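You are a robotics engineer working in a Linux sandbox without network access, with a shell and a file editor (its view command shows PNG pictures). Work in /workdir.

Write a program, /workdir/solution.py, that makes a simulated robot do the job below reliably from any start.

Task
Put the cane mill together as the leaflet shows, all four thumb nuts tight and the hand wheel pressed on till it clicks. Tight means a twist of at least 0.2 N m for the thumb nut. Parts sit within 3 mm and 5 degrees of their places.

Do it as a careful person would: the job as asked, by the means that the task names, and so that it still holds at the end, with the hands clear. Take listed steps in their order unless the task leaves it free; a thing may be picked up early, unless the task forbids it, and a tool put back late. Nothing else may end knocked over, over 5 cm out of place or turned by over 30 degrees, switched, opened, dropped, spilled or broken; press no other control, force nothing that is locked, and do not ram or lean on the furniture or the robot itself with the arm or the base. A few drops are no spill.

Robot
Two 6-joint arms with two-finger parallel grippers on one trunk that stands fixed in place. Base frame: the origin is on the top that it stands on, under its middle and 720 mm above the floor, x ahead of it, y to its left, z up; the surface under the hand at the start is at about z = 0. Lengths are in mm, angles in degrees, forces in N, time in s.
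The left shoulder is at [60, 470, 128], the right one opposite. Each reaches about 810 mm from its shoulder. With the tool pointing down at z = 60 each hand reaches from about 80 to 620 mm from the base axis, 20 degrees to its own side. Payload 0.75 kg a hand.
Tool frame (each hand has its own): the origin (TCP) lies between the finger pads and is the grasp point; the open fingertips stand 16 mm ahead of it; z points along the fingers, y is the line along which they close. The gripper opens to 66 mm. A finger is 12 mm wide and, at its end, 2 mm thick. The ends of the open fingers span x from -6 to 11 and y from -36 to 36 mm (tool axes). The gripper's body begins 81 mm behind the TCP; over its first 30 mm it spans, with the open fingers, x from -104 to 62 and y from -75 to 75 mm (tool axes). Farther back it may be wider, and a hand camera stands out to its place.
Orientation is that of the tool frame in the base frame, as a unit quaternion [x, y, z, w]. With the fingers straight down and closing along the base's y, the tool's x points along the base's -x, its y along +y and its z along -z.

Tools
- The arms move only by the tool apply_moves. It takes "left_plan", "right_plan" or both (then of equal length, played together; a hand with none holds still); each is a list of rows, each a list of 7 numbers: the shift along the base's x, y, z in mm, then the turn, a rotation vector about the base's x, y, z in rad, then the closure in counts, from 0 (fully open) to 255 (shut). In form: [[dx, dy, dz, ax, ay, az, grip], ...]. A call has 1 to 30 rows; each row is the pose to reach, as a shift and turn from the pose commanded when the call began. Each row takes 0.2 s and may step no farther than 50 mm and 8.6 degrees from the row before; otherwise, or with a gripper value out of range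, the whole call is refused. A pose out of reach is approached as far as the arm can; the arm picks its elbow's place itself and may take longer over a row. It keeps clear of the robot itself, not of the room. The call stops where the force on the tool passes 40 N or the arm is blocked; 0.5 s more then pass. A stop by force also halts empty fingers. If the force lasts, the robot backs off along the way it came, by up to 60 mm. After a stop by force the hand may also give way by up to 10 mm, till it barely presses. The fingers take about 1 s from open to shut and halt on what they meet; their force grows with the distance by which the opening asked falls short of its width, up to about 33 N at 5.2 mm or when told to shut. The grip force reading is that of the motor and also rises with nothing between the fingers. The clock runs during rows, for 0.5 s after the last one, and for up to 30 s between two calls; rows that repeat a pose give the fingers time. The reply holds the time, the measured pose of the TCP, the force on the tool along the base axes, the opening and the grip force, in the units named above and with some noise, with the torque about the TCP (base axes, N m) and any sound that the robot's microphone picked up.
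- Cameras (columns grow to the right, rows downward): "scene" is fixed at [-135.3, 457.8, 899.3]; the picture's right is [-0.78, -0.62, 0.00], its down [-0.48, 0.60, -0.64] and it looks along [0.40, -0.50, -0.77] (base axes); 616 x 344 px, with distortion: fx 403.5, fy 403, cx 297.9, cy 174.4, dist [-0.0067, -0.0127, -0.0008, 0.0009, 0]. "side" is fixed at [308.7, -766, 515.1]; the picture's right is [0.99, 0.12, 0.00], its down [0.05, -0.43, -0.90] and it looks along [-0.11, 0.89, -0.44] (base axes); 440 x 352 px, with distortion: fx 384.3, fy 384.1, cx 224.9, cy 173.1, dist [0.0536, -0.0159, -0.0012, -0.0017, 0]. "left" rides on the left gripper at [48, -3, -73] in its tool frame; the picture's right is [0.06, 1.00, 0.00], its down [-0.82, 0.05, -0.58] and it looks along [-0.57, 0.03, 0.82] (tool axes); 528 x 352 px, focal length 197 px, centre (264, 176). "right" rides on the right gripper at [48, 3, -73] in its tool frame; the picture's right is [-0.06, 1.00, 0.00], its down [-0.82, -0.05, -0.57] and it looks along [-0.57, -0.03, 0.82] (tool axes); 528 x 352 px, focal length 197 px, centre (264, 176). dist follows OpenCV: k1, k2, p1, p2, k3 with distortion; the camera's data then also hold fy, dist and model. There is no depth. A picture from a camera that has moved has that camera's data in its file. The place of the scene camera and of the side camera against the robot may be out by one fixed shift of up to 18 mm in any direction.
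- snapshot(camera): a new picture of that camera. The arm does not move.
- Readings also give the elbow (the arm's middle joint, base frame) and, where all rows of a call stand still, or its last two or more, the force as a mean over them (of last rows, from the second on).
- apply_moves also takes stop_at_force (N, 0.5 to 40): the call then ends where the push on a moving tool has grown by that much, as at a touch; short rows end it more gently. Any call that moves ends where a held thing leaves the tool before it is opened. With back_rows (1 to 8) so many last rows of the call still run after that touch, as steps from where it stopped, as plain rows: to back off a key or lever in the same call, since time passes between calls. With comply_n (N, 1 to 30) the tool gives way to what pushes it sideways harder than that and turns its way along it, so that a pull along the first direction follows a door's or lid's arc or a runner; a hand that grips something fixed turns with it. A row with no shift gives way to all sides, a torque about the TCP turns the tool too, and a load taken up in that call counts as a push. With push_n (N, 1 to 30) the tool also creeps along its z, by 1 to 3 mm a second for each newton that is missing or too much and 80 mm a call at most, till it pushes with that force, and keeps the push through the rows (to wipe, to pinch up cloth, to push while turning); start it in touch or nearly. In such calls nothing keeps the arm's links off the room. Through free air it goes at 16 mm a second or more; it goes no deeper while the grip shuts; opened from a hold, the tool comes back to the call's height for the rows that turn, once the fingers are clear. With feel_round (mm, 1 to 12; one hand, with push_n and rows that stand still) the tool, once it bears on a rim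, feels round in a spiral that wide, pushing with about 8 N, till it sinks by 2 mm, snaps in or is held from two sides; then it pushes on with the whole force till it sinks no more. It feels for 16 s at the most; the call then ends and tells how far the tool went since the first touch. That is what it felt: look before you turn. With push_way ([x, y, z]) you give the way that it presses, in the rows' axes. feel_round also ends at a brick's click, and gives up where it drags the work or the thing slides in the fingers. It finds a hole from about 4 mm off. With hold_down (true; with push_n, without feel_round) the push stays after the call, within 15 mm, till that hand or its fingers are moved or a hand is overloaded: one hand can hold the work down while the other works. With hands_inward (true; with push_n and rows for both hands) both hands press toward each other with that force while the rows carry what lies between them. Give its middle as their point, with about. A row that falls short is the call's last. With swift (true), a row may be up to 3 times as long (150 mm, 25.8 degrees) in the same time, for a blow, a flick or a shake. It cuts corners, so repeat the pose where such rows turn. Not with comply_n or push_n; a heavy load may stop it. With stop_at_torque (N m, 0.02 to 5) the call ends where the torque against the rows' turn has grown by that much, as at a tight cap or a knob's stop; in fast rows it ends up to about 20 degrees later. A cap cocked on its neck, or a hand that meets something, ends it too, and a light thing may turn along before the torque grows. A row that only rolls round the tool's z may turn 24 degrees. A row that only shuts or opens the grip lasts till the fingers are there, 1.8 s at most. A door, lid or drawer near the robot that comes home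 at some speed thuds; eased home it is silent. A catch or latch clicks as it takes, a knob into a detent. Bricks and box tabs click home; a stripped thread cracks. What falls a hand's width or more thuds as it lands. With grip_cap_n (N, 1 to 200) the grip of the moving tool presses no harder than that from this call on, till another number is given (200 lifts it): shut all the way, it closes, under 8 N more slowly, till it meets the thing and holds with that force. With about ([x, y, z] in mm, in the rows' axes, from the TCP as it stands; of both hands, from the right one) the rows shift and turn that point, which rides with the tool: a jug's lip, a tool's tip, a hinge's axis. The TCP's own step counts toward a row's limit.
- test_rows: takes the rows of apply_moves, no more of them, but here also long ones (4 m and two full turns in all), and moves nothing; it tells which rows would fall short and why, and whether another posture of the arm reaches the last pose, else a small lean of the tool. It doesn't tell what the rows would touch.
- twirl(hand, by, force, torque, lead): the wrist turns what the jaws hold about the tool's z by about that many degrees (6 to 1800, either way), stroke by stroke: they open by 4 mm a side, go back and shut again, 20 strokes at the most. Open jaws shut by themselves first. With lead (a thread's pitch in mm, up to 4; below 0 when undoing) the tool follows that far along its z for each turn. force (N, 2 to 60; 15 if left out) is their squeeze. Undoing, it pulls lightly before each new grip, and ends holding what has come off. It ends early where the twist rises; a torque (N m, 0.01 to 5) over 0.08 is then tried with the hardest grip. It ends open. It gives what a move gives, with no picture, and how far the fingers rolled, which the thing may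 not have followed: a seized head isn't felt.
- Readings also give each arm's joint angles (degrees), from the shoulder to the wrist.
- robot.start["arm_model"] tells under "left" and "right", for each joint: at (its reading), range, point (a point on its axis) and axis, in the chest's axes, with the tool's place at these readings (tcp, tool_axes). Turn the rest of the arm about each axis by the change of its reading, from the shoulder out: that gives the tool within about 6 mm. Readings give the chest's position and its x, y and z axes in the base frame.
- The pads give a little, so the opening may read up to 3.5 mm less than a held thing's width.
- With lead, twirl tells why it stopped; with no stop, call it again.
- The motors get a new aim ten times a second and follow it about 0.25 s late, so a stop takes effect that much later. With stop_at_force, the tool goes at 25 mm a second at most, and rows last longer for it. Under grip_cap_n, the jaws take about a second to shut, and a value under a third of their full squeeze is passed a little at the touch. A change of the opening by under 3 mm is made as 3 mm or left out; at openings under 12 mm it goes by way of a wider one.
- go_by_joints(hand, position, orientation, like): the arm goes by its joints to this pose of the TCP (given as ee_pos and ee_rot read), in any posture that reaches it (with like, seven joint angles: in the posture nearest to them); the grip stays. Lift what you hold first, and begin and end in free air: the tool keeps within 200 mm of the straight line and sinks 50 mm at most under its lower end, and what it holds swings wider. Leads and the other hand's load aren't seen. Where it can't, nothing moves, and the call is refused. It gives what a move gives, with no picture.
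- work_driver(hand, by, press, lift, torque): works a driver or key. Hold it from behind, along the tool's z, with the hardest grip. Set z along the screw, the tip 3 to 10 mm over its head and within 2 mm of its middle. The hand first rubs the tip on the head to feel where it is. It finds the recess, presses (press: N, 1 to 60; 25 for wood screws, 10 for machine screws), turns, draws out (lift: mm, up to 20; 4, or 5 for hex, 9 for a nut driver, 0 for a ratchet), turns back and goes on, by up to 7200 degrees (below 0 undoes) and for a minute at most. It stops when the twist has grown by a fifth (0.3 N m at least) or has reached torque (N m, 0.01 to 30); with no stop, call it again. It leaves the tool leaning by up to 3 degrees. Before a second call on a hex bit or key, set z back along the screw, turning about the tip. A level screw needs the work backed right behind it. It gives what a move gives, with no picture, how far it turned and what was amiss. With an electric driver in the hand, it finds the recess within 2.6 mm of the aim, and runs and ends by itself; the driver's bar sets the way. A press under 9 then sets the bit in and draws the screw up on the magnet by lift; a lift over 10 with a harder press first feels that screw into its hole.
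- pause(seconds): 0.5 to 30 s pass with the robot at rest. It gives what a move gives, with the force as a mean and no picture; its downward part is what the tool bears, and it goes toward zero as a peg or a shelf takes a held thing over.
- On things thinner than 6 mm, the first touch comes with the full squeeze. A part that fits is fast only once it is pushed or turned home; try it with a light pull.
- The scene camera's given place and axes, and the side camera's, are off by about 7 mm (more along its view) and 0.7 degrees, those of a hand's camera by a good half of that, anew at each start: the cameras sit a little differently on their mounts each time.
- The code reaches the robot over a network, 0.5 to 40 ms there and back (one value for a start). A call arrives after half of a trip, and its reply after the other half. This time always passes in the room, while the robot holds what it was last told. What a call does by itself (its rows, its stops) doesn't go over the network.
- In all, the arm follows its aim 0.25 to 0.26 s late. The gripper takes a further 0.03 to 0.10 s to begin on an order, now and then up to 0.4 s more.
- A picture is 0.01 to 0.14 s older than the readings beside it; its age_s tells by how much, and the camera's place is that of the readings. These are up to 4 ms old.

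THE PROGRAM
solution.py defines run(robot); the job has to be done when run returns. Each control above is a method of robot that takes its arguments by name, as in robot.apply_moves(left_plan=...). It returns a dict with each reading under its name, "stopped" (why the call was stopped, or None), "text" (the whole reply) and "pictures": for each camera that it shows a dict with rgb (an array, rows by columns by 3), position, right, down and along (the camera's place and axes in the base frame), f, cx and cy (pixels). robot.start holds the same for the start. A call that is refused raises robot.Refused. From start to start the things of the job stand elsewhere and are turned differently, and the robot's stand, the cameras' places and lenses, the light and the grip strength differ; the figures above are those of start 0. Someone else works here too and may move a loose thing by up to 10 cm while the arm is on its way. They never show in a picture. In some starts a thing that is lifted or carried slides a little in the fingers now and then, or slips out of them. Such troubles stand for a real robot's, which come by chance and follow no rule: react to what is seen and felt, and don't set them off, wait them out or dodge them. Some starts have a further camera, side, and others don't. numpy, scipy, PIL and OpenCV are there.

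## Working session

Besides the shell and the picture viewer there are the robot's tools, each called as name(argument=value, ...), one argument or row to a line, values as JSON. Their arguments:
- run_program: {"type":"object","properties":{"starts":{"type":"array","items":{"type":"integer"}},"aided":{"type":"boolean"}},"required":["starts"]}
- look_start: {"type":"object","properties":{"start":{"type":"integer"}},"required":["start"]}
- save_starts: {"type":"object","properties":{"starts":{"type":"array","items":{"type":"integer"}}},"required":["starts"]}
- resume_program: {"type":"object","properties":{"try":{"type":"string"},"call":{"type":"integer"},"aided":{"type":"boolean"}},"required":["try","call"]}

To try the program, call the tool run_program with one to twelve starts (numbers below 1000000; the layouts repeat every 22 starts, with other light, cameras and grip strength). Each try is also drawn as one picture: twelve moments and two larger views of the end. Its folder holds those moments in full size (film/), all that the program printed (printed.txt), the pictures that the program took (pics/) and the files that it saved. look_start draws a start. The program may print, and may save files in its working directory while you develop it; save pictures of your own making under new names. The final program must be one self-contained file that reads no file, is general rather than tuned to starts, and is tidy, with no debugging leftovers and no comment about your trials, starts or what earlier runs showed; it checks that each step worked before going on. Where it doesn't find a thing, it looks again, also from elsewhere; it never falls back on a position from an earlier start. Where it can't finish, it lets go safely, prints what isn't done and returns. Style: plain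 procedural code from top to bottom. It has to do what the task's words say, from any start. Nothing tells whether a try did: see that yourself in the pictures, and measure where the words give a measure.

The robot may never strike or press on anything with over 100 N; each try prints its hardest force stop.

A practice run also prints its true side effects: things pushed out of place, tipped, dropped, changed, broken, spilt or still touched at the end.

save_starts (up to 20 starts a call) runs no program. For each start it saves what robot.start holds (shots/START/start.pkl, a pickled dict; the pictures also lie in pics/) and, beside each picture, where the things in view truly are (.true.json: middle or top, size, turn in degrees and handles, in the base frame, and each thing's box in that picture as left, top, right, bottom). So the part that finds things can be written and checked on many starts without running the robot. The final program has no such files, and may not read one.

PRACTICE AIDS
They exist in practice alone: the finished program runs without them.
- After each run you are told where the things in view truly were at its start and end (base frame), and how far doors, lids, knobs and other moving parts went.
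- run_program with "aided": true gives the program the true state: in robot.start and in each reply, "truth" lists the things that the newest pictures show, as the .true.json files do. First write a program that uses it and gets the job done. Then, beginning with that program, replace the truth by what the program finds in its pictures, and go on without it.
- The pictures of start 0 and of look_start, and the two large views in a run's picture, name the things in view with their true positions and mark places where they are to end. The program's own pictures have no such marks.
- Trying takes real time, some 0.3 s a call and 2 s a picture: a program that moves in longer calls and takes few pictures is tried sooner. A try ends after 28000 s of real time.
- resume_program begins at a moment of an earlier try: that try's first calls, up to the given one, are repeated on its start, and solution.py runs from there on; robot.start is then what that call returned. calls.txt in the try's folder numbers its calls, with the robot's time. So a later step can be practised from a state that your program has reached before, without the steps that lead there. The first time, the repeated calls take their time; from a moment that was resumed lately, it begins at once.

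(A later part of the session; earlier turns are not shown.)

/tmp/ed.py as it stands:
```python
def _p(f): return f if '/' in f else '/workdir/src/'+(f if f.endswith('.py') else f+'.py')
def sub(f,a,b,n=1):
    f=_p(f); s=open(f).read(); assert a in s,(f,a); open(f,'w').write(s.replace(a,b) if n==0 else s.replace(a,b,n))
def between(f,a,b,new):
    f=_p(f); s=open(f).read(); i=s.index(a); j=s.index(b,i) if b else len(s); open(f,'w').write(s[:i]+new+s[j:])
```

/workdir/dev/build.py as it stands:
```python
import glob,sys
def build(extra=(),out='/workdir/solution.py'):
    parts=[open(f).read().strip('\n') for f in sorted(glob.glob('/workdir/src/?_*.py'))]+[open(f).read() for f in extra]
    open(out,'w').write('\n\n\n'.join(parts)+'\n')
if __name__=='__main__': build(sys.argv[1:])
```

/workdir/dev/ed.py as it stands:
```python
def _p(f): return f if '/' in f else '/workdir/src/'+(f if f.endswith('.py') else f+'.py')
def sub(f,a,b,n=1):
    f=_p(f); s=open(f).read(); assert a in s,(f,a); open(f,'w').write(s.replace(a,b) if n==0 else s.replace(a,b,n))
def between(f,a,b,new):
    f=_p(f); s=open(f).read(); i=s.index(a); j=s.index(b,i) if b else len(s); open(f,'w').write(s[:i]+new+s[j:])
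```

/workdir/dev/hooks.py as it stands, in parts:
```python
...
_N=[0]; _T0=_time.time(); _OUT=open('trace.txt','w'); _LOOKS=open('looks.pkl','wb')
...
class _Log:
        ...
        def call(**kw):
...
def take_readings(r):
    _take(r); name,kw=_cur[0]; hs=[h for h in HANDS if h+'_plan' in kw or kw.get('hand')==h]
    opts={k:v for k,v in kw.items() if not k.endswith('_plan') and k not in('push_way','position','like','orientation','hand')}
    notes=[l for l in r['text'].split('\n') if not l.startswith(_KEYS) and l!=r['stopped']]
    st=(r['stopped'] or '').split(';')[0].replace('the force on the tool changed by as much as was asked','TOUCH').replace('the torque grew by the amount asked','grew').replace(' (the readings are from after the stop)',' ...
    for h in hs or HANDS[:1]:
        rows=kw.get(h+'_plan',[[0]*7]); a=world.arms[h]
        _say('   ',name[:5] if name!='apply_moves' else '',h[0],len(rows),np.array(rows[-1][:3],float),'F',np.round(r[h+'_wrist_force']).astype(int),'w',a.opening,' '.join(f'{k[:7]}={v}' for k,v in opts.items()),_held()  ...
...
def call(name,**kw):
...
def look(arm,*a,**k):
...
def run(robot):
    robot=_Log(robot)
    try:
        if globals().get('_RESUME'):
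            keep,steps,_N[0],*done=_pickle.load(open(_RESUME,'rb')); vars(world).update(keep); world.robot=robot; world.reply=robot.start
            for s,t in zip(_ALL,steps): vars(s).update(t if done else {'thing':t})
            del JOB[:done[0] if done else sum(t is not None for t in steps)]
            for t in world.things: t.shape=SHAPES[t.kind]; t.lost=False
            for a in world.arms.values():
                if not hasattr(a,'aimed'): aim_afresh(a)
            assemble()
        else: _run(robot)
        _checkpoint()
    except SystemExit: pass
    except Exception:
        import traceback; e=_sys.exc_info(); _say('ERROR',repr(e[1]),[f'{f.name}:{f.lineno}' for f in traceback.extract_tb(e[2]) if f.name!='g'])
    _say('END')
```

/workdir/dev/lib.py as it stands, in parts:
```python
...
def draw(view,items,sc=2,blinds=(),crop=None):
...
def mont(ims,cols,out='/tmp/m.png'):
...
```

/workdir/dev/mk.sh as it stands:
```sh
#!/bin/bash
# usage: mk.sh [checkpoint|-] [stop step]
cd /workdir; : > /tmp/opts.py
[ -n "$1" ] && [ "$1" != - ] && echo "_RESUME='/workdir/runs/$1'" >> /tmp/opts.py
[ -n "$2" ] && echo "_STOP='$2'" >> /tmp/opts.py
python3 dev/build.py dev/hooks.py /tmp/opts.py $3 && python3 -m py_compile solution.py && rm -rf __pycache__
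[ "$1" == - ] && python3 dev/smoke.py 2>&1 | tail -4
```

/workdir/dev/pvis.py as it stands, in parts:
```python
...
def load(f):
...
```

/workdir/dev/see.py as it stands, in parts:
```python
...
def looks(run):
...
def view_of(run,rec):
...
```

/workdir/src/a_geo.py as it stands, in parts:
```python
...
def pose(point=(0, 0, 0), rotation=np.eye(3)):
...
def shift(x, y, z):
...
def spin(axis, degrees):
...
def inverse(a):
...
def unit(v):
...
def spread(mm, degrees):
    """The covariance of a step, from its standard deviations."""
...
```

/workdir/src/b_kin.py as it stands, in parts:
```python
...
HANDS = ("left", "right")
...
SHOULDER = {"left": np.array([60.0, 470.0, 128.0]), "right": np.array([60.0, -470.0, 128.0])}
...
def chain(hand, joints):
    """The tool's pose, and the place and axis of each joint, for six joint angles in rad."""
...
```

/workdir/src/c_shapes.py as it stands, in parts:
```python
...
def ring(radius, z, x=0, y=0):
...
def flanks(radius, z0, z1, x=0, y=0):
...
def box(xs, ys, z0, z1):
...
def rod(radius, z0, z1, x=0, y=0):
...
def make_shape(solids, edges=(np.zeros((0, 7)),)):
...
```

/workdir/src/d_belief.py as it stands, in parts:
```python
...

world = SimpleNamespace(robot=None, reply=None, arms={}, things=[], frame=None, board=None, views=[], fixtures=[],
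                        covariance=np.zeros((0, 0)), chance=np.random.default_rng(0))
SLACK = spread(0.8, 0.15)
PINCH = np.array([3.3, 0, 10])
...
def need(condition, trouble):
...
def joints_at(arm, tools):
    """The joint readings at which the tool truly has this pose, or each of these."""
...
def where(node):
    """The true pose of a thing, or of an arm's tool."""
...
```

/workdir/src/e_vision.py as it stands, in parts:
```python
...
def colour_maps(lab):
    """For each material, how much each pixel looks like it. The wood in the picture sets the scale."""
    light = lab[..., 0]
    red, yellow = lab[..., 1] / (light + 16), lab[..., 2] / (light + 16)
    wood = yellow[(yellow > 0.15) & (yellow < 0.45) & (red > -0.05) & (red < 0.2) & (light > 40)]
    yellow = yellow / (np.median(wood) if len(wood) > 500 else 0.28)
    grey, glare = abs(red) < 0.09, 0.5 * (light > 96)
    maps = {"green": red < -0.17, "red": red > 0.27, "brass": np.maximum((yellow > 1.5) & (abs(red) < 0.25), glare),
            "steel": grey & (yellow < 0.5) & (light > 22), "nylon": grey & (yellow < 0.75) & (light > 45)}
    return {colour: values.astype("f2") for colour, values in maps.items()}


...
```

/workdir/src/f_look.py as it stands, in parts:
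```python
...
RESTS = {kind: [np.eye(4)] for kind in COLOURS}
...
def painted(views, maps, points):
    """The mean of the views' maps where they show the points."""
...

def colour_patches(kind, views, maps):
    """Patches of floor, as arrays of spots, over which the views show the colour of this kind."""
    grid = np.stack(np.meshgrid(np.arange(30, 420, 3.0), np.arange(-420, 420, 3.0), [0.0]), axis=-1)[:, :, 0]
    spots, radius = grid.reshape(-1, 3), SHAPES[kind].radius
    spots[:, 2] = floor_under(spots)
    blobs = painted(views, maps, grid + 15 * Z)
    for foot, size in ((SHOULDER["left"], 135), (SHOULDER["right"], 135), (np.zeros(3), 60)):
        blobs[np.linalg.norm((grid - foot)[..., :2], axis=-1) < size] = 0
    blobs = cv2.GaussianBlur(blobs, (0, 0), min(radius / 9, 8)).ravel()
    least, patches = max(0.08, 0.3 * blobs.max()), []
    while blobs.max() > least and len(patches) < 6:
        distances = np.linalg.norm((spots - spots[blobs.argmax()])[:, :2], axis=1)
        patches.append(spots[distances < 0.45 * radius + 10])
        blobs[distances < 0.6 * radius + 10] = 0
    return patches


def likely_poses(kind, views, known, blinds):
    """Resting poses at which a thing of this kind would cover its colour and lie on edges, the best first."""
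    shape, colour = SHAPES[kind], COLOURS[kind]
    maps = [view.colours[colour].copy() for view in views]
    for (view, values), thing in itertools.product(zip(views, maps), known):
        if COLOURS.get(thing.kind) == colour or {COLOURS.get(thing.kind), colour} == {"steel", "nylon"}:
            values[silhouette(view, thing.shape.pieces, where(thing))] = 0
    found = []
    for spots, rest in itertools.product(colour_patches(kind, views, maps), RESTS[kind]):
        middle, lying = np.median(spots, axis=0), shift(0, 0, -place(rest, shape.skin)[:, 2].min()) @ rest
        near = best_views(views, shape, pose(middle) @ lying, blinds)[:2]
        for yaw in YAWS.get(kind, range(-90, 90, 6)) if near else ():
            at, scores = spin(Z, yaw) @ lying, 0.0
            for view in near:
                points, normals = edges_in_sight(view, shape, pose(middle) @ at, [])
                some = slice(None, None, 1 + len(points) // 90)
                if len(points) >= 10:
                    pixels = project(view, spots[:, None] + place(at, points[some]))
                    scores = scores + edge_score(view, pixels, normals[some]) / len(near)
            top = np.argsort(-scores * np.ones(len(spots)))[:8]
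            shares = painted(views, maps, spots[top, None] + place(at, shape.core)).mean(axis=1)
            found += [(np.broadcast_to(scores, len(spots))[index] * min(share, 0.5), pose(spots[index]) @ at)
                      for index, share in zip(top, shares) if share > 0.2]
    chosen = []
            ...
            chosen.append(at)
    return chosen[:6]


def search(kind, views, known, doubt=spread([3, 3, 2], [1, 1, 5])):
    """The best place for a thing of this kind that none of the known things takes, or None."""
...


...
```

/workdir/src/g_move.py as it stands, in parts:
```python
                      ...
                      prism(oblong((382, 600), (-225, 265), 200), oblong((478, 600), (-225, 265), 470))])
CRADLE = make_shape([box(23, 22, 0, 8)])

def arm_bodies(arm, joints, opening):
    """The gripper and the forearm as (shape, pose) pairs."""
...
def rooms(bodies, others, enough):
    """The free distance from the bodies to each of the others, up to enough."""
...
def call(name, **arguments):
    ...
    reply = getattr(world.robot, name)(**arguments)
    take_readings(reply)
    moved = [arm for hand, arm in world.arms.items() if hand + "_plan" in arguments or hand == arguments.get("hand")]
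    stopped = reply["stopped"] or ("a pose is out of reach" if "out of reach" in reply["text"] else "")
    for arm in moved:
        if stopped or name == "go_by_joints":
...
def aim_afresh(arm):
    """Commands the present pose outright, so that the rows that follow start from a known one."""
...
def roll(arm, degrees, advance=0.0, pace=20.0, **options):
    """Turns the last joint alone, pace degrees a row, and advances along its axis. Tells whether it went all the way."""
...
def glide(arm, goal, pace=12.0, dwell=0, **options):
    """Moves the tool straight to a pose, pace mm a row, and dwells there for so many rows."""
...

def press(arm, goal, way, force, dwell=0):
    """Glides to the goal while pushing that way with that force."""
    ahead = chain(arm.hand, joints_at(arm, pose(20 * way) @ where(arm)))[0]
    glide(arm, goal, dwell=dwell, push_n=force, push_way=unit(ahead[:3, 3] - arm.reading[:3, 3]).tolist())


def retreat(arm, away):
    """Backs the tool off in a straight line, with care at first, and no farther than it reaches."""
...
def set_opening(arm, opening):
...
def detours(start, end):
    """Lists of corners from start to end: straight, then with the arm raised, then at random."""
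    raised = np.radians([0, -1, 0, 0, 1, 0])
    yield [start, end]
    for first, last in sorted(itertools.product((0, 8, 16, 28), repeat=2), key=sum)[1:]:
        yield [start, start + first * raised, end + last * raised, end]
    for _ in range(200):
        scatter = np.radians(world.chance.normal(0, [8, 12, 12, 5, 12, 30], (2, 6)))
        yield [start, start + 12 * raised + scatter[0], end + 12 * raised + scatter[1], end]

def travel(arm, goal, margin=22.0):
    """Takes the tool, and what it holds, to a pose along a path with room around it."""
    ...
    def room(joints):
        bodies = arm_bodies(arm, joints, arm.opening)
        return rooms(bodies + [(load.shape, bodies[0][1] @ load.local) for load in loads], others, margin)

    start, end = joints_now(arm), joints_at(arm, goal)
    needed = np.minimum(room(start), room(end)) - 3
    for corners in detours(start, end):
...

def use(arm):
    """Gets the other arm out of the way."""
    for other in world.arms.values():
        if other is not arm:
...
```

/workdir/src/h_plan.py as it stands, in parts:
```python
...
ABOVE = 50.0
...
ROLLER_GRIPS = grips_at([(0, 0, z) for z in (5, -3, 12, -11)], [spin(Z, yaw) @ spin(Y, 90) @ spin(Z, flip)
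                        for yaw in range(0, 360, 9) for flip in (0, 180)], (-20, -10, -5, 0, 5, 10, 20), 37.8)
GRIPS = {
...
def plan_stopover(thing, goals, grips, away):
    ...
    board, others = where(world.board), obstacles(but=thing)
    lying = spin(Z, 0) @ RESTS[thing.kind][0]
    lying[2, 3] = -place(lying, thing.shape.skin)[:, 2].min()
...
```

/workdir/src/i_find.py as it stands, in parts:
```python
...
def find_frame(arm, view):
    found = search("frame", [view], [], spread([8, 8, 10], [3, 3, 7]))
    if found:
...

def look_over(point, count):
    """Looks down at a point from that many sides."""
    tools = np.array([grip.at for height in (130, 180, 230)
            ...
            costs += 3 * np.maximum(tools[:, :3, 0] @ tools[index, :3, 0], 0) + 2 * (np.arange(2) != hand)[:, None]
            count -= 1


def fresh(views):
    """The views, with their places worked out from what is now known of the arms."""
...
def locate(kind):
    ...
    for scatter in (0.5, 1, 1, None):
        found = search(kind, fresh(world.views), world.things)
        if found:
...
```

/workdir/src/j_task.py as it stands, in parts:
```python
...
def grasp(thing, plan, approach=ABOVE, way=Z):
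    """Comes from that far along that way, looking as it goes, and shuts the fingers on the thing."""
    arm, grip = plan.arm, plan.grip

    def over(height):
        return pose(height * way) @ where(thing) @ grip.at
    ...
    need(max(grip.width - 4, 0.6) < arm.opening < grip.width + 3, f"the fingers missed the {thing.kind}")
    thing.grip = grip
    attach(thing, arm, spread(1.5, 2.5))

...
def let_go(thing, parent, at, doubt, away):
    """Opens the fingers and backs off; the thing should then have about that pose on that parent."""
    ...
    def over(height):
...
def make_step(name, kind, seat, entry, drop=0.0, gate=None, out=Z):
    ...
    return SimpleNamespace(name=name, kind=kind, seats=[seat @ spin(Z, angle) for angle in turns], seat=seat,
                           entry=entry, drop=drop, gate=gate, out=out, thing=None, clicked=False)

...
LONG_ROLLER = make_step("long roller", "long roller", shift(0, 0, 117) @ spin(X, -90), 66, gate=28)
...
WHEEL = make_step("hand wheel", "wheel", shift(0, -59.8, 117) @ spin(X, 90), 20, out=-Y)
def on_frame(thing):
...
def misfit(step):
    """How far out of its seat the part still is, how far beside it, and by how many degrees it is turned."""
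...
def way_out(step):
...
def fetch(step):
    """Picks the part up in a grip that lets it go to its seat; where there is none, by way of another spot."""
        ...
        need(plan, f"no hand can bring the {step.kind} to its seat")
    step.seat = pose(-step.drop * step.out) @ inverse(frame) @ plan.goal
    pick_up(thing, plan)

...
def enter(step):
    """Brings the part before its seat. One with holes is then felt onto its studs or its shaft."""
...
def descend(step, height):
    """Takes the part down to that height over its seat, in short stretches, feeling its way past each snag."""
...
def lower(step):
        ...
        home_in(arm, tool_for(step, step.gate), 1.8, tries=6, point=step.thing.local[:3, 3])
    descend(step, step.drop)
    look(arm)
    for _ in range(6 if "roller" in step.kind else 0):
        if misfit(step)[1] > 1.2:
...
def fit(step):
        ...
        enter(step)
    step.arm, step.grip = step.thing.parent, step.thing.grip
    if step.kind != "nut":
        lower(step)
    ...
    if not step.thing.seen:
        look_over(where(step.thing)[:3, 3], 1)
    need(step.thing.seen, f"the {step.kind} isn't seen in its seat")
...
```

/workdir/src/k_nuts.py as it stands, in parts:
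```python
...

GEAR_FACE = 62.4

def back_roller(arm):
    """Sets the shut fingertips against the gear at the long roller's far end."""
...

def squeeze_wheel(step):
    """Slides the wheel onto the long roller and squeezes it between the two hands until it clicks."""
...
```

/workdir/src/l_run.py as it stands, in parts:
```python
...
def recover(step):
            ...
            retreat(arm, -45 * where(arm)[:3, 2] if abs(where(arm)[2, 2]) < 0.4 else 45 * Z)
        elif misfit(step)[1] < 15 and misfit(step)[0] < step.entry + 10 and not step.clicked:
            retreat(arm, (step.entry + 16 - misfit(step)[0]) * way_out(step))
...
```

View /tmp/m.png

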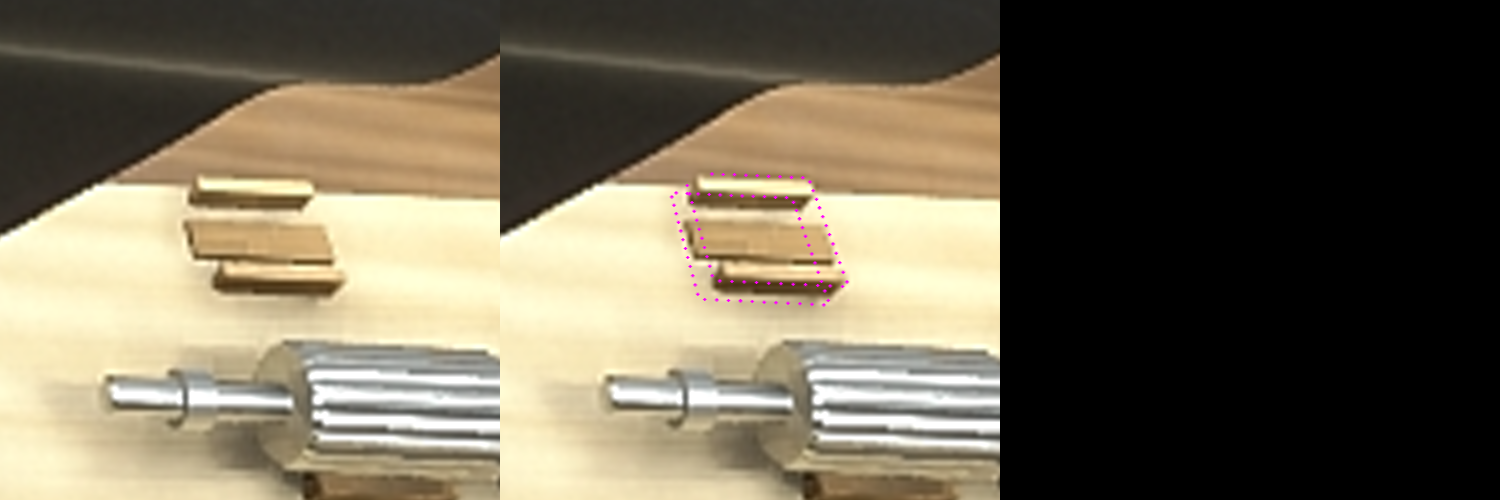

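```bash
cd /workdir; python3 dev/tr.py 034_start1 457 466 2 | cut -c1-420; python3 dev/tr.py 034_start9 1034 1043 2 | cut -c1-420;  python3 dev/tr.py 034_start9 548 592 2 | cut -c1-170; python3 dev/tr.py 034_start1 136 150 2 | cut -c1-190
```

```text
457 l 2 [-0.2 -0.5 15.4] F [-4 10 -5] w 39.0 [283.2 29.9 212.5]
458 LOOK l fr+80 bo+80 co+78 nu+85 nu+77
458 DONE [27.1 39.5 146 ] ax[-2.4 -0.5 57.2]
458 642s STEP fit thumb nut 2
459 l 19 [-84 346.3 17.8] F [2 -2 2] w 39.0 [206.9 380.1 236.8]
460 r 1 [-1.8 -1.7 -0.7] F [2 2 2] w 46.0 [203.7 -384.6 214.2]
461 r 20 [-99.5 342.1 -135.1] F [0 -6 0] w 46.0 [114.2 -78.9 132.4]
461 TROUBLE thumb nut 2: a pose is out of reach
462 go_by r 1 [0 0 0] F [1 1 2] w 46.0 [114 -79.6 129.6]
463 r 1 [0 0 0] F [0 0 2] w 58.0 [114.6 -80.1 129.3]
464 r 1 [0.7 1.3 14.3] F [1 0 -4] w 58.0 [114.6 -81.8 132.2]
465 r 2 [-0.8 0.5 15.1] F [0 1 -4] w 58.0 [114.8 -79.8 146.8]
466 r 3 [1.6 -1 28.4] F [-2 0 -4] w 58.0 [114.2 -79.9 174.7]
1034 r 1 [0.1 0.4 1.1] F [1 3 0] w 25.4 [170.4 -280.8 39.1]
1035 r 5 [2.8 0 52.6] F [-1 1 -6] w 25.4 wh[-111.7 -259.8 44 ] ax[0.5 1 57.3]
1036 LOOK r wh+70* wh[-113.2 -259.3 44.6] ax[0.6 1.1 57.3]
1036 PICK_UP 9.6s None wheel right cost 2.7 grip 0.0 z[-3.7 57.2 -0.1] goal [267.6 -73.7 129.3] slip [2.1 0 -2.3 0 -0.2 3.3]
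1037 r 30 [-67.4 82.5 140.2] F [20 30 -1] w 25.5 wh[-134.9 -314.7 58 ] ax[2 4.8 57.1]
1037 TROUBLE hand wheel: a pose is out of reach
1038 go_by r 1 [0 0 0] F [2 5 1] w 25.5 wh[-134 -313.4 58.1] ax[1.9 4.5 57.1]
1039 r 30 [44.5 173 155 ] F [-6 -3 -1] w 25.4 wh[-67.9 -130 249.6] ax[6.9 -55 -14.6]
1040 r 8 [53 38.3 -129.5] F [-4 -4 1] w 25.4 wh[-5.3 -98.4 109.6] ax[0.5 -57.3 1.2]
1041 LOOK r fr+58 bo+63 wh+72* nu+72 wh[-0.3 -98.7 115.4] ax[-10.7 -55.8 -7.3]
1042 r 4 [9.2 7.2 7.3] F [-1 0 -7] w 25.4 wh[1.9 -86.6 113.1] ax[0 -57.3 -0.2]
1043 r 1 [-5.3 -2.1 1.9] F [4 2 -5] w 25.4 wh[1.8 -87.1 117.2] ax[0 -57.3 0 ]
548 l 1 [0 0 -0] F [2 -3 3] w 24.1 [287.5 27.6 174.4]
549 l 1 [0 0 -0] F [2 -7 7] w 24.1 [287.7 27.7 174.4]
549 TWIST 1.7s 0.47
550 l 1 [0 0 -0] F [2 -5 3] w 38.9 [289.4 27.4 174.3]
551 l 1 [1 -1.7 3.8] F [-6 10 -3] w 39.1 [288.5 29.1 177.5]
552 l 2 [1.3 -0.5 15.5] F [-6 10 -4] w 39.1 [288.7 27.6 192.1]
553 l 2 [-1.5 -3.1 14.3] F [-5 11 -4] w 39.1 [290.8 26 207.8]
554 LOOK l bo+80 nu+85 nu+78 co+78
554 DONE [26.8 38.4 146.2] ax[-1 -1.4 57.3]
554 723s STEP fit thumb nut 2
555 l 20 [-81.1 367.6 5.6] F [1 -4 4] w 39.1 [204.2 382.2 220.6]
556 r 1 [1.1 1.8 3.7] F [-1 -1 -5] w 46.1 [205.3 -379.8 233.8]
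557 r 20 [-79.3 328.6 -148.4] F [-1 -6 -1] w 46.1 [129.3 -57.6 87.9]
558 LOOK r fr+77 bo+85 nu+79 nu+80
559 r 4 [-2.6 -4.2 -42.1] F [0 0 3] w 46.1 [129 -57.4 49.8]
560 r 1 [-1.1 0.6 10.2] F [2 7 -2] w 46.1 [127.6 -57.7 50.4]
561 r 1 [4.4 0.5 3.1] F [1 8 -1] w 46.1 [128 -57.3 52.6]
562 LOOK r fr+76 nu+71
563 r 2 [2.1 3.4 -17.2] F [-2 -6 0] w 46.1 [130.1 -57.8 40.7]
564 r 1 [-6.3 -3.9 -13.8] F [1 1 3] w 46.1 [129.6 -56.8 31.9]
565 r 1 [2.6 2.4 5.3] F [-2 -4 0] w 25.6 [129 -57.6 31.8]
566 r 5 [3.3 3.4 58.4] F [-1 -1 -5] w 25.6 nu[-142.9 -28.2 48.9] ax[0.2 0.2 57.3]
567 LOOK r fr+76 bo+84 nu+67* nu+80 nu[-143.2 -29.5 49.9] ax[-2.5 2.1 57.2]
567 PICK_UP 8.6s None nut right cost 5.2 grip 0.5 z[-9.3 12.8 -55.1] goal [239.5 -55.5 167 ] slip [1.1 0.1 -1.9 0 -3.6 0.1]
568 r 19 [117.2 -1.9 119.1] F [-2 -2 1] w 25.6 nu[-23.6 -30.3 183.4] ax[-0.5 -0.6 57.3]
569 LOOK r fr+81 bo+83 nu+83 nu+65* nu+80 lo+49 co+68 nu[-24.3 -31.5 184.3] ax[-1.2 0.2 57.3]
570 r 2 [-2.2 -9.3 -13.1] F [5 9 2] w 25.6 nu[-24.5 -38.1 163.7] ax[0.2 0.5 57.3]
571 r 1 [-3.7 -1.5 6.1] F [5 7 1] w 25.6 nu[-26.1 -40.6 168.1] ax[0.1 0.4 57.3]
572 LOOK r fr+81 bo+83 nu+85 nu+66* nu+78 co+72 nu[-26 -40.4 167.5] ax[0 0.4 57.3]
573 r 1 [-2.9 1.9 -3 ] F [5 9 2] w 25.6 push_n=5 nu[-27.5 -39.9 163.7] ax[0 -0.3 57.3]
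574 r 1 [1.5 1.1 -14.6] F [2 0 11] w 25.5 push_n=5 nu[-27.4 -39.4 163.1] ax[-0.1 -0.8 57.3]
575 r 1 [2 3.3 0 ] F [-4 -8 7] w 25.4 push_n=5 nu[-27.6 -37.9 162.3] ax[0.4 -0.1 57.3]
576 r 1 [1.3 -7.6 2.4] F [3 7 8] w 25.4 push_n=5 nu[-27.6 -37.9 162 ] ax[-0.5 -0.8 57.3]
577 r 1 [7.7 0.3 -6.3] F [-4 -3 2] w 24.7 push_n=5 nu[-28.5 -40.1 154.2] ax[0.8 1 57.3]
578 LOOK r fr+67 bo+75 nu+78 nu+76* nu-24 co-41 nu[-28.3 -36.7 153.8] ax[2.1 -1.2 57.2]
578 TROUBLE thumb nut 2: the nut doesn't go on
579 go_by r 1 [0 0 0] F [-1 -2 4] w 24.2 nu[-28.1 -36.9 153.1] ax[2.2 -1.1 57.2]
580 r 1 [0.8 0.6 15.9] F [-2 -1 -4] w 24.2 nu[-28.9 -37.4 156.3] ax[2.5 -0.8 57.2]
581 r 2 [1.8 -0.1 14.8] F [-2 -2 -4] w 24.2 nu[-27.9 -38.6 167.5] ax[2.3 -0.4 57.2]
582 r 1 [-3.3 1.5 10.2] F [1 0 -5] w 24.2 nu[-28 -38 175.4] ax[2.4 -0.5 57.2]
583 r 2 [-2.1 -4.7 -3.4] F [6 8 2] w 24.2 nu[-28.8 -40.1 176 ] ax[0.5 0.2 57.3]
584 LOOK r fr+80 bo+84 nu+85 nu+69* nu+79 co+74 nu[-29.4 -42.4 178.1] ax[0.1 0.9 57.3]
585 r 1 [5.7 1.5 -21.6] F [0 2 2] w 24.2 nu[-27.5 -41.3 167.2] ax[0.2 0.5 57.3]
586 r 1 [1.4 2.9 16.8] F [-2 -2 -4] w 24.2 nu[-26.1 -39.7 169.9] ax[0 0.1 57.3]
587 LOOK r fr+80 bo+83 nu+85 nu+69* nu+78 co+77 nu[-26.3 -40.5 168.8] ax[0 0.1 57.3]
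588 r 1 [-6.4 -0.7 -7.9] F [6 8 2] w 24.2 push_n=5 nu[-27.7 -40 163.7] ax[0.3 -0.1 57.3]
589 r 1 [1.1 0.3 -6.8] F [4 5 6] w 24.2 push_n=5 nu[-28.6 -39.3 160.6] ax[-0.2 -0.1 57.3]
590 r 1 [6.2 -1.3 -13.3] F [0 0 16] w 24.2 push_n=5 nu[-28.7 -39.3 160.4] ax[0.1 -0.3 57.3]
591 r 1 [3.6 2.2 5.3] F [-8 -10 -2] w 24.2 push_n=5 nu[-28.5 -40.9 154.3] ax[0.8 0.9 57.3]
592 LOOK r fr+80 bo+84 nu+84 nu+78* nu+76 co+71 nu[-27.6 -39.9 153.6] ax[0.7 1.2 57.3]
136 r 1 [-1.5 2.6 -0.4] F [-4 -15 -1] w 36.0 [218.4 161.2 72.4]
137 r 1 [4.9 -3.2 15.6] F [1 7 -3] w 36.0 [216.9 160.2 71.8]
138 LOOK r bo+71 lo+55 bl+77 bl+75
139 r 1 [2.7 -0.6 -10.1] F [4 15 -1] w 36.0 [219.3 159.7 63.5]
140 r 1 [-0.7 -3 -32.8] F [1 2 3] w 36.0 [218.2 156.9 52.3]
141 r 1 [1.3 3.5 1.4] F [-4 -13 -1] w 36.0 [218.9 157.1 47.2]
142 r 1 [-1.9 4.1 6.5] F [-2 -8 0] w 36.0 [219.1 160.8 52.6]
143 r 1 [-0.2 -0.3 5 ] F [-2 -9 0] w 15.4 [219.3 161.3 54.1]
144 r 5 [2.5 3.1 50.2] F [-5 -15 -2] w 15.4 bl[-31.5 185.5 53.6] t[0 -0.4] y89.9
145 LOOK r bo+82 lo+61 bl+81* bl[-31.6 186.8 53.5] t[-0.2 -0.5] y89.7
145 PICK_UP 10.8s None block right cost 5.7 grip 1.6 z[-23 -0.4 -52.5] goal [257.4 -47 91.7] slip [0.4 -0.2 0.4 0.4 0 0.1]
145 TROUBLE right block: the right hand finds no free path
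146 go_by r 1 [0 0 0] F [1 3 2] w 15.4 bl[-32.1 184.1 40.8] t[0.2 0.9] y89.7
147 r 30 [53.4 -215 142.6] F [-8 -10 -6] w 15.4 bl[6 -41.3 192 ] t[0.6 0.5] y-3.4
148 r 1 [-4.5 5.7 -15.5] F [0 2 2] w 15.4 bl[0.3 -35.5 177.8] t[2.2 1.1] y-0.1
149 LOOK r fr+74 bo+79 sa+76 nu+83 nu+84 sh+59 bl+80* bl[-0.6 -35.2 178.1] t[1.9 1.2] y-0.2
150 r 1 [0 -5.9 -10.2] F [7 10 4] w 15.4 bl[0.3 -38.9 160.9] t[0.6 0.8] y0.3
```

```bash
cd /workdir/dev; cat > /tmp/t13.py <<'E'
import sys; sys.argv=['x']; sys.path.insert(0,'/workdir/dev')
from see import *
ims=[]
for run,ns in (('034_start10',(17,31,11,25)),('034_start9',(1028,1031))):
  L=looks(run)
  for n in ns:
    n=min(L,key=lambda k:abs(k-n)); v=view_of(run,L[n]); its=[]
    for y in (470,-470):
        its.append((make_shape([rod(1,0,1)],[ring(100,0),ring(100,20),ring(50,100),ring(50,180)]),shift(60,y,0)))
    its.append((make_shape([rod(1,0,1)],[ring(52,0),flanks(52,0,400)]),shift(0,0,0)))
    v.rgb=(255*(v.rgb/255)**0.55).astype('u1')
    ims.append(draw(v,its,1.3))
mont(ims,2)
E
python3 /tmp/t13.py
```

```text
(no output)
```

View /tmp/m.png

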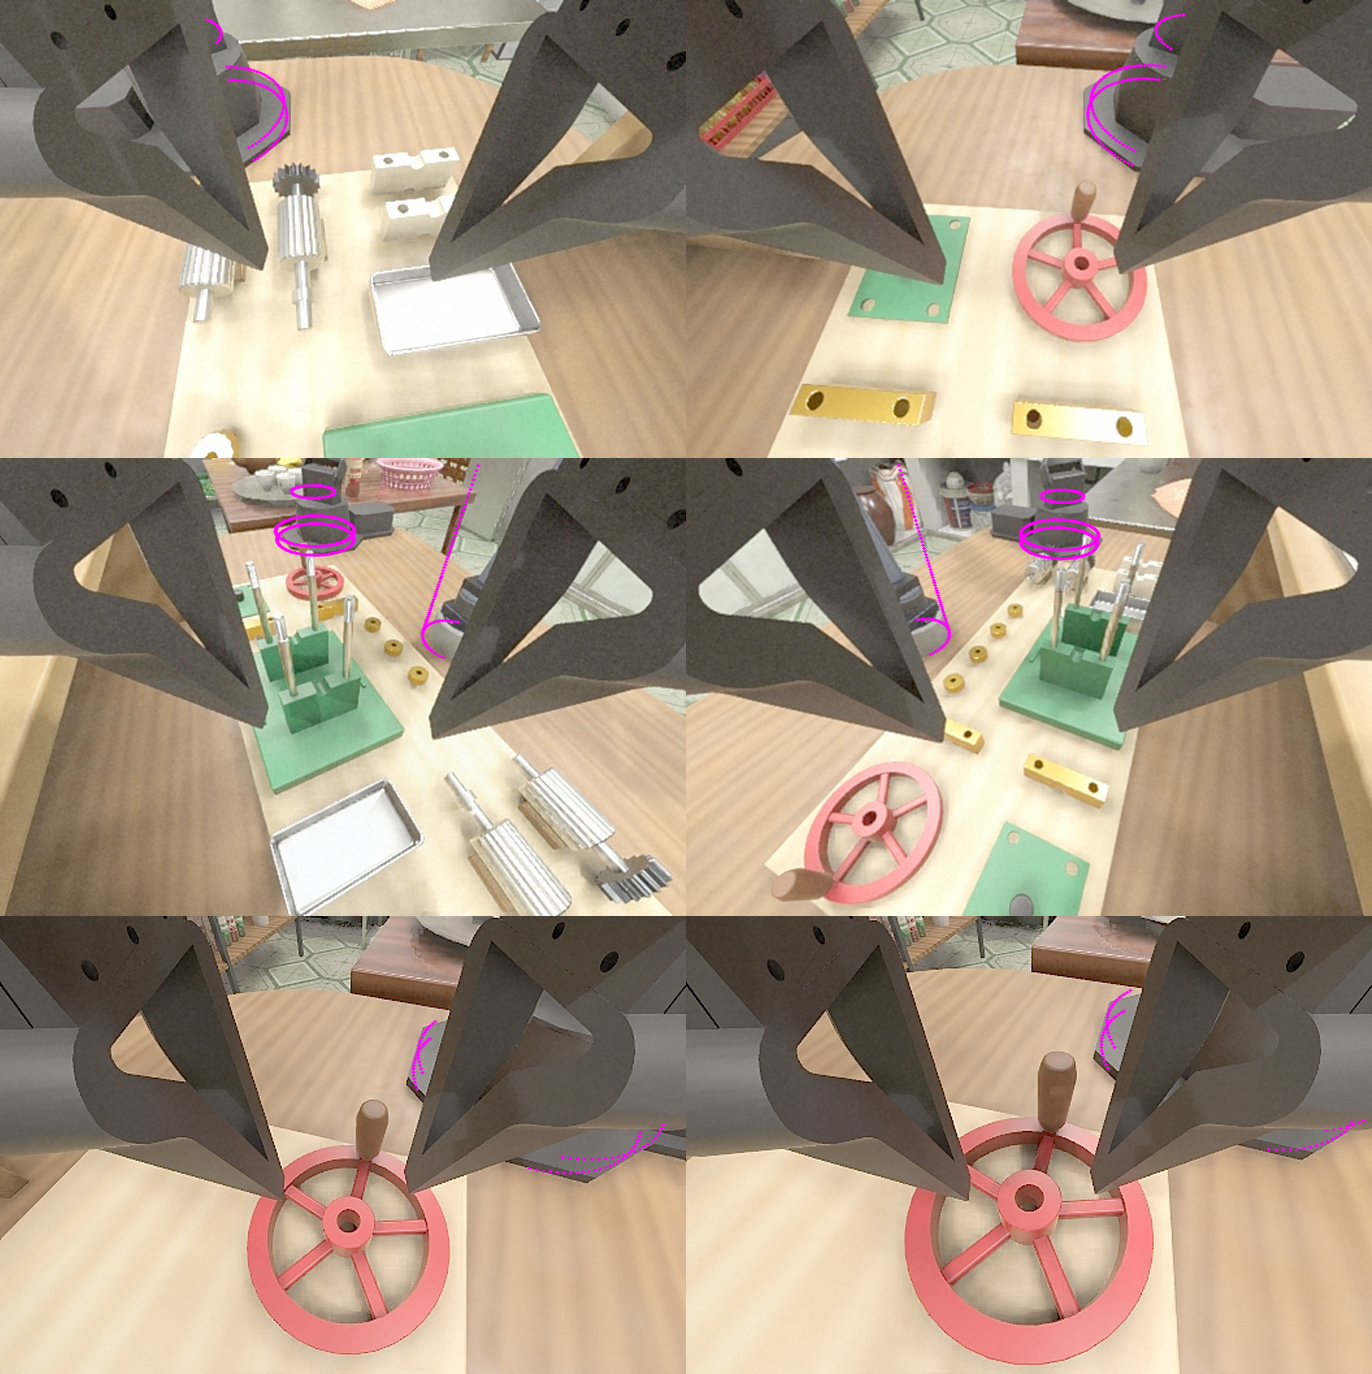

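View /workdir/runs/034_start9/film.png

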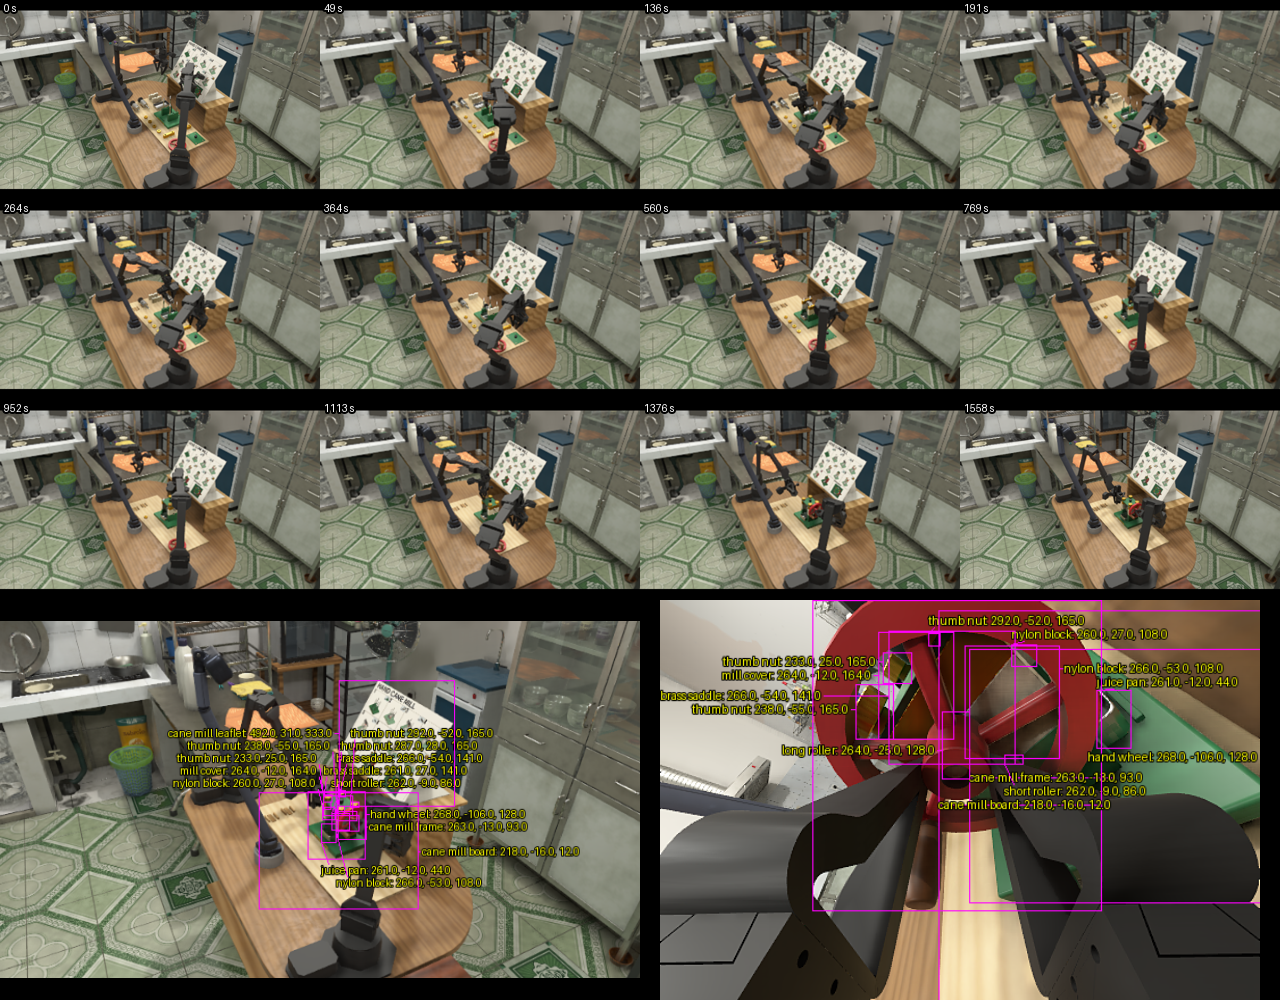

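```bash
cd /workdir; rm -rf /tmp/src_v2; cp -r src /tmp/src_v2; cat > /tmp/e1.py <<'E'
import sys; sys.path.insert(0,'/workdir/dev')
from ed import *
# sounds
sub('d_belief','views=[], fixtures=[],\n                        covariance','views=[], fixtures=[],\n                        heard="", covariance')
sub('g_move','''    take_readings(reply)
    moved =''','''    take_readings(reply)
    world.heard += reply["text"].partition("heard:")[2].partition("\\n")[0]
    moved =''')
sub('g_move','CRADLE = make_shape([box(23, 22, 0, 8)])','CRADLE = make_shape([box(23, 20, 0, 12)])')
sub('g_move','''    """Lists of corners from start to end: straight, then with the arm raised, then at random."""
    raised = np.radians([0, -1, 0, 0, 1, 0])
    yield [start, end]
    for first, last in sorted(itertools.product((0, 8, 16, 28), repeat=2), key=sum)[1:]:
        yield [start, start + first * raised, end + last * raised, end]
    for _ in range(200):
        scatter = np.radians(world.chance.normal(0, [8, 12, 12, 5, 12, 30], (2, 6)))
        yield [start, start + 12 * raised + scatter[0], end + 12 * raised + scatter[1], end]''',
'''    """Lists of corners from start to end: straight, then with the arm raised, then at random."""
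    raised, begun = np.radians([0, -1, 0, 0, 1, 0]), start + 0.04 * (end - start)
    yield [start, end]
    for first, last in sorted(itertools.product((0, 8, 16, 28), repeat=2), key=sum)[1:]:
        yield [start, begun + first * raised, end + last * raised, end]
    for _ in range(400):
        scatter = np.radians(world.chance.normal(0, [8, 12, 12, 5, 12, 30], (2, 6)))
        yield [start, begun + 12 * raised + scatter[0], end + 12 * raised + scatter[1], end]''')
sub('g_move','''        bodies = arm_bodies(arm, joints, arm.opening)
        return rooms(bodies + [(load.shape, bodies[0][1] @ load.local) for load in loads], others, margin)
''','''        bodies = arm_bodies(arm, joints, arm.opening)
        tool = bodies[0][1]
        off_shoulder = min(np.linalg.norm((tool[:3, 3] - SHOULDER[arm.hand])[:2]) - 165, margin)
        return np.r_[rooms(bodies + [(load.shape, tool @ load.local) for load in loads], others, margin), off_shoulder]
''')
sub('g_move','''def press(arm, goal, way, force, dwell=0):
    """Glides to the goal while pushing that way with that force."""
    ahead = chain(arm.hand, joints_at(arm, pose(20 * way) @ where(arm)))[0]
    glide(arm, goal, dwell=dwell, push_n=force, push_way=unit(ahead[:3, 3] - arm.reading[:3, 3]).tolist())
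''','''def as_read(arm, way):
    """A true direction at the tool, as the arm's readings have it."""
    return unit(chain(arm.hand, joints_at(arm, pose(20 * way) @ where(arm)))[0][:3, 3] - arm.reading[:3, 3])


def press(arm, goal, way, force, dwell=0):
    """Glides to the goal while pushing that way with that force."""
    glide(arm, goal, dwell=dwell, push_n=force, push_way=as_read(arm, way).tolist())
''')
# colours, search
sub('e_vision','''            "steel": grey & (yellow < 0.5) & (light > 22), "nylon": grey & (yellow < 0.75) & (light > 45)}''',
'''            "steel": grey & (yellow < 0.5) & (light > 22),
            "nylon": (grey & (light > 45)) * np.interp(yellow, [0.45, 0.6, 0.8, 0.9], [1, 0.4, 0.4, 0])}''')
sub('f_look','def colour_patches(kind, views, maps):','def colour_patches(kind, views, maps, most):')
sub('f_look','    blobs = painted(views, maps, grid + 15 * Z)\n','    blobs = painted(views, [values ** 2 for values in maps], grid + (40 if kind == "block" else 15) * Z)\n')
sub('f_look','''    least, patches = max(0.08, 0.3 * blobs.max()), []
    while blobs.max() > least and len(patches) < 6:''','''    least, patches = max(0.5, 1.8 * blobs.max()) / most, []
    while blobs.max() > least and len(patches) < most:''')
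sub('f_look','def likely_poses(kind, views, known, blinds):','def likely_poses(kind, views, known, blinds, most):')
sub('f_look','colour_patches(kind, views, maps), RESTS','colour_patches(kind, views, maps, most), RESTS')
sub('f_look','    return chosen[:6]','    return chosen[:most]')
sub('f_look','def search(kind, views, known, doubt=spread([3, 3, 2], [1, 1, 5])):','def search(kind, views, known, most=6, doubt=spread([3, 3, 2], [1, 1, 5])):')
sub('f_look','likely_poses(kind, views, known, blinds):\n        cov','likely_poses(kind, views, known, blinds, most):\n        cov')
sub('i_find','search("frame", [view], [], spread(','search("frame", [view], [], doubt=spread(')
sub('i_find','found = search(kind, fresh(world.views), world.things)','found = search(kind, fresh(world.views), world.things) or search(kind, world.views, world.things, 20)')
sub('i_find','''def look_over(point, count):
    """Looks down at a point from that many sides."""''','''def look_over(point, count, sought=None):
    """Looks down at a point from that many sides, or until the sought thing is seen."""''')
sub('i_find','''            count -= 1
''','''            count = 0 if sought and sought.seen else count - 1
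''')
# grips
sub('h_plan','(-20, -10, -5, 0, 5, 10, 20), 37.8)','(-20, -10, -5, 0, 5, 10, 20), 37.8,\n                        PINCH + 1.5 * Z)')
sub('h_plan','lying = spin(Z, 0) @ RESTS[thing.kind][0]','lying = RESTS[thing.kind][0].copy()')
sub('j_task','''    use(arm)
    set_opening(arm, grip.width + 20)
    travel(arm, over(approach))''','''    grip.cost += 2
    use(arm)
    set_opening(arm, grip.width + 20)
    travel(arm, over(approach))''')
sub('j_task','''    """Comes from that far along that way, looking as it goes, and shuts the fingers on the thing."""''',
'''    """Comes from that far along that way, looking as it goes, and shuts the fingers on the thing.

    A grip that fails costs more from then on.
    """''')
sub('j_task','    thing.grip = grip\n','    thing.grip, grip.cost = grip, grip.cost - 2\n')
sub('j_task','out=out, thing=None, clicked=False)','out=out, thing=None)')
sub('j_task','''    step.seat = pose(-step.drop * step.out) @ inverse(frame) @ plan.goal
''','''    step.arm, step.grip, step.seat = plan.arm, plan.grip, pose(-step.drop * step.out) @ inverse(frame) @ plan.goal
''')
sub('j_task','''    step.arm, step.grip = step.thing.parent, step.thing.grip
    if step.kind != "nut":''','''    if step.kind != "nut":''')
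sub('j_task','''    descend(step, step.drop)
    look(arm)
''','''    for _ in range(2):
        if misfit(step)[0] > step.drop + 2:
            descend(step, step.drop)
            look(arm)
''')
sub('j_task','''        look_over(where(step.thing)[:3, 3], 1)''','''        look_over(where(step.thing)[:3, 3], 2, step.thing)''')
between('k_nuts','def squeeze_wheel(step):',None,'''def clicked():
    """Whether the wheel was heard to snap home, and not to pop off since."""
    return max(world.heard.rfind("snap"), world.heard.rfind("click")) > world.heard.rfind("pop")


def squeeze_wheel(step):
    """Slides the wheel onto the long roller and squeezes it ever harder between the two hands until it clicks."""
    other = next(arm for arm in world.arms.values() if arm is not step.arm)
    enter(step)
    back_roller(other)
    ways = {step.arm.hand: as_read(step.arm, -way_out(step)), other.hand: as_read(other, way_out(step))}
    call("apply_moves", **{hand + "_plan": [[0, 0, 0, 0, 0, 0, 255]] * 8 for hand in HANDS}, push_n=6, hands_inward=True)
    for force in np.minimum(np.arange(10, 50, 2), 36):
        if not clicked():
            shifts = {hand: 0.25 * (force * way + world.reply[hand + "_wrist_force"]) for hand, way in ways.items()}
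            call("apply_moves", **{hand + "_plan": [[*shifts[hand], 0, 0, 0, 255]] for hand in HANDS})
    aim_afresh(other)
    aim_afresh(step.arm)
    retreat(other, -45 * way_out(step))
    need(clicked(), "the wheel doesn't click home")


def centre_roller(step):
    """Draws the long roller lightly against its stop by the wheel, and pushes it from there to the middle of its play."""
    arm = step.arm
    press(arm, where(arm), way_out(step), 4, dwell=6)
    step.thing.local = pose((ROLLER_PLAY - misfit(step)[0]) * way_out(step) @ where(arm)[:3, :3]) @ step.thing.local
    for _ in range(16):
        if misfit(step)[0] > 0.7:
            roll(arm, 0, 0.5 + misfit(step)[0] / 4)
    roll(arm, 0, -1)
    LONG_ROLLER.thing.local = LONG_ROLLER.seat


def fit_wheel(step):
    """Presses the wheel on, or takes hold of it again where it is on, and leaves it and its roller in their places."""
    if step.thing and step.thing.parent is world.frame:
        grasp(step.thing, step, ABOVE, way_out(step))
    elif not (step.thing and step.thing.parent):
        fetch(step)
        world.heard = ""
    if not clicked():
        squeeze_wheel(step)
    centre_roller(step)
    let_go(step.thing, world.frame, on_frame(step.thing), spread([0.6, 2, 0.6], 1.5), 50 * way_out(step))
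    look_over(where(step.thing)[:3, 3], 2)
    need(clicked() and abs(misfit(step)[0]) < 2, "the wheel doesn't sit right")
''')
sub('k_nuts','GEAR_FACE = 62.4','GEAR_FACE, ROLLER_PLAY = 62.4, 3.6')
sub('l_run','and not step.clicked:','and not (step is WHEEL and clicked()):')
E
python3 /tmp/e1.py; python3 - <<'E'
import re
s=open('/workdir/dev/hooks.py').read()
s=s.replace("notes=[l for l in r['text'].split('\\n') if not l.startswith(_KEYS) and l!=r['stopped']]","notes=[l for l in r['text'].split('\\n') if (not l.startswith(_KEYS) or 'reach' in l) and l!=r['stopped']]")
s=s.replace("if globals().get('_RESUME'):\n            keep,steps,_N[0],*done=_pickle.load(open(_RESUME,'rb'))","if globals().get('_RESUME'):\n            _cands=[_pickle.load(open(f,'rb')) for f in _RESUME]\n            keep,steps,_N[0],*done=min(_cands,key=lambda c:sum(np.linalg.norm(c[0]['arms'][h].reading[:3,3]-robot.start[h+'_ee_pos']) for h in HANDS))")
open('/workdir/dev/hooks.py','w').write(s)
s=open('/workdir/dev/mk.sh').read()
s=s.replace('''echo "_RESUME='/workdir/runs/$1'"''','''echo "_RESUME=['/workdir/runs/'+f for f in '$1'.split(',')]"''')
open('/workdir/dev/mk.sh','w').write(s)
E
dev/mk.sh -; dev/mk.sh 034_start9/cp1025.pkl,034_start6/cp904.pkl,034_start1/cp933.pkl; ls runs/034_start{3,7}/cp* | tr '\n' ' ' | sed 's/runs.034_start//g'
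```

```text
undefined: set()
smoke ok []
3/cp105.pkl 3/cp137.pkl 3/cp171.pkl 3/cp206.pkl 3/cp269.pkl 3/cp300.pkl 3/cp33.pkl 3/cp333.pkl 3/cp361.pkl 3/cp448.pkl 3/cp476.pkl 3/cp559.pkl 3/cp585.pkl 3/cp674.pkl 3/cp70.pkl 3/cp702.pkl 3/cp784.pkl 3/cp808.pkl 3/cp833.pkl 3/cp857.pkl 3/cp908.pkl 7/cp109.pkl 7/cp1129.pkl 7/cp173.pkl 7/cp209.pkl 7/cp242.pkl 7/cp278.pkl 7/cp310.pkl 7/cp33.pkl 7/cp339.pkl 7/cp368.pkl 7/cp475.pkl 7/cp501.pkl 7/cp584.pkl 7/cp614.pkl 7/cp72.pkl 7/cp742.pkl 7/cp771.pkl 7/cp847.pkl 7/cp888.pkl 7/cp915.pkl 7/cp957.pkl 7/cp980.pkl 
```

resume_program(
  try="034_start9",
  call=1025,
)

```text
start 9: the program ran to its end; ended at 1437 s after 75 calls; force stops 0; side effects: none; picture: runs/036_start9/film.png
truly, at the start (base frame, mm): cane mill frame middle [262.0, -13.0, 93.0], turned -86.0 degrees; short roller middle [93.0, 203.0, 35.0], turned 4.0 degrees; long roller middle [167.0, 206.0, 35.0], turned 4.0 degrees; juice pan middle [282.0, 148.0, 24.0], turned -86.0 degrees; nylon block middle [278.0, 278.0, 33.0], turned -86.0 degrees; brass saddle middle [302.0, -163.0, 24.0], turned -86.0 degrees; nylon block middle [282.0, 224.0, 33.0], turned -86.0 degrees; brass saddle middle [168.0, -172.0, 24.0], turned -86.0 degrees; mill cover middle [312.0, -266.0, 23.0], turned -86.0 degrees; thumb nut middle [115.0, 67.0, 20.0], turned -86.0 degrees; thumb nut middle [119.0, 7.0, 20.0], turned -86.0 degrees; thumb nut middle [123.0, -53.0, 20.0], turned -86.0 degrees; thumb nut middle [127.0, -113.0, 20.0], turned -86.0 degrees; hand wheel middle [170.0, -277.0, 41.0], turned -86.0 degrees; cane mill leaflet middle [492.0, 31.0, 333.0], turned -91.0 degrees; cane mill board middle [217.0, -16.0, 12.0], turned -86.0 degrees
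truly, at the end (base frame, mm): cane mill frame middle [262.0, -13.0, 93.0], turned -86.0 degrees; short roller middle [262.0, -9.0, 86.0], turned 4.0 degrees; long roller middle [263.0, -20.0, 128.0], turned 4.0 degrees; juice pan middle [261.0, -11.0, 44.0], turned -87.0 degrees; nylon block middle [259.0, 27.0, 108.0], turned -86.0 degrees; brass saddle middle [260.0, 27.0, 141.0], turned 94.0 degrees; nylon block middle [265.0, -53.0, 108.0], turned -86.0 degrees; brass saddle middle [265.0, -54.0, 141.0], turned -86.0 degrees; mill cover middle [263.0, -12.0, 164.0], turned -86.0 degrees; thumb nut middle [232.0, 25.0, 165.0], turned 36.0 degrees; thumb nut middle [286.0, 29.0, 165.0], turned -178.0 degrees; thumb nut middle [238.0, -55.0, 165.0], turned -124.0 degrees; thumb nut middle [292.0, -51.0, 165.0], turned 126.0 degrees; hand wheel middle [267.0, -101.0, 128.0], turned -176.0 degrees; cane mill board middle [217.0, -16.0, 12.0], turned -86.0 degrees
```

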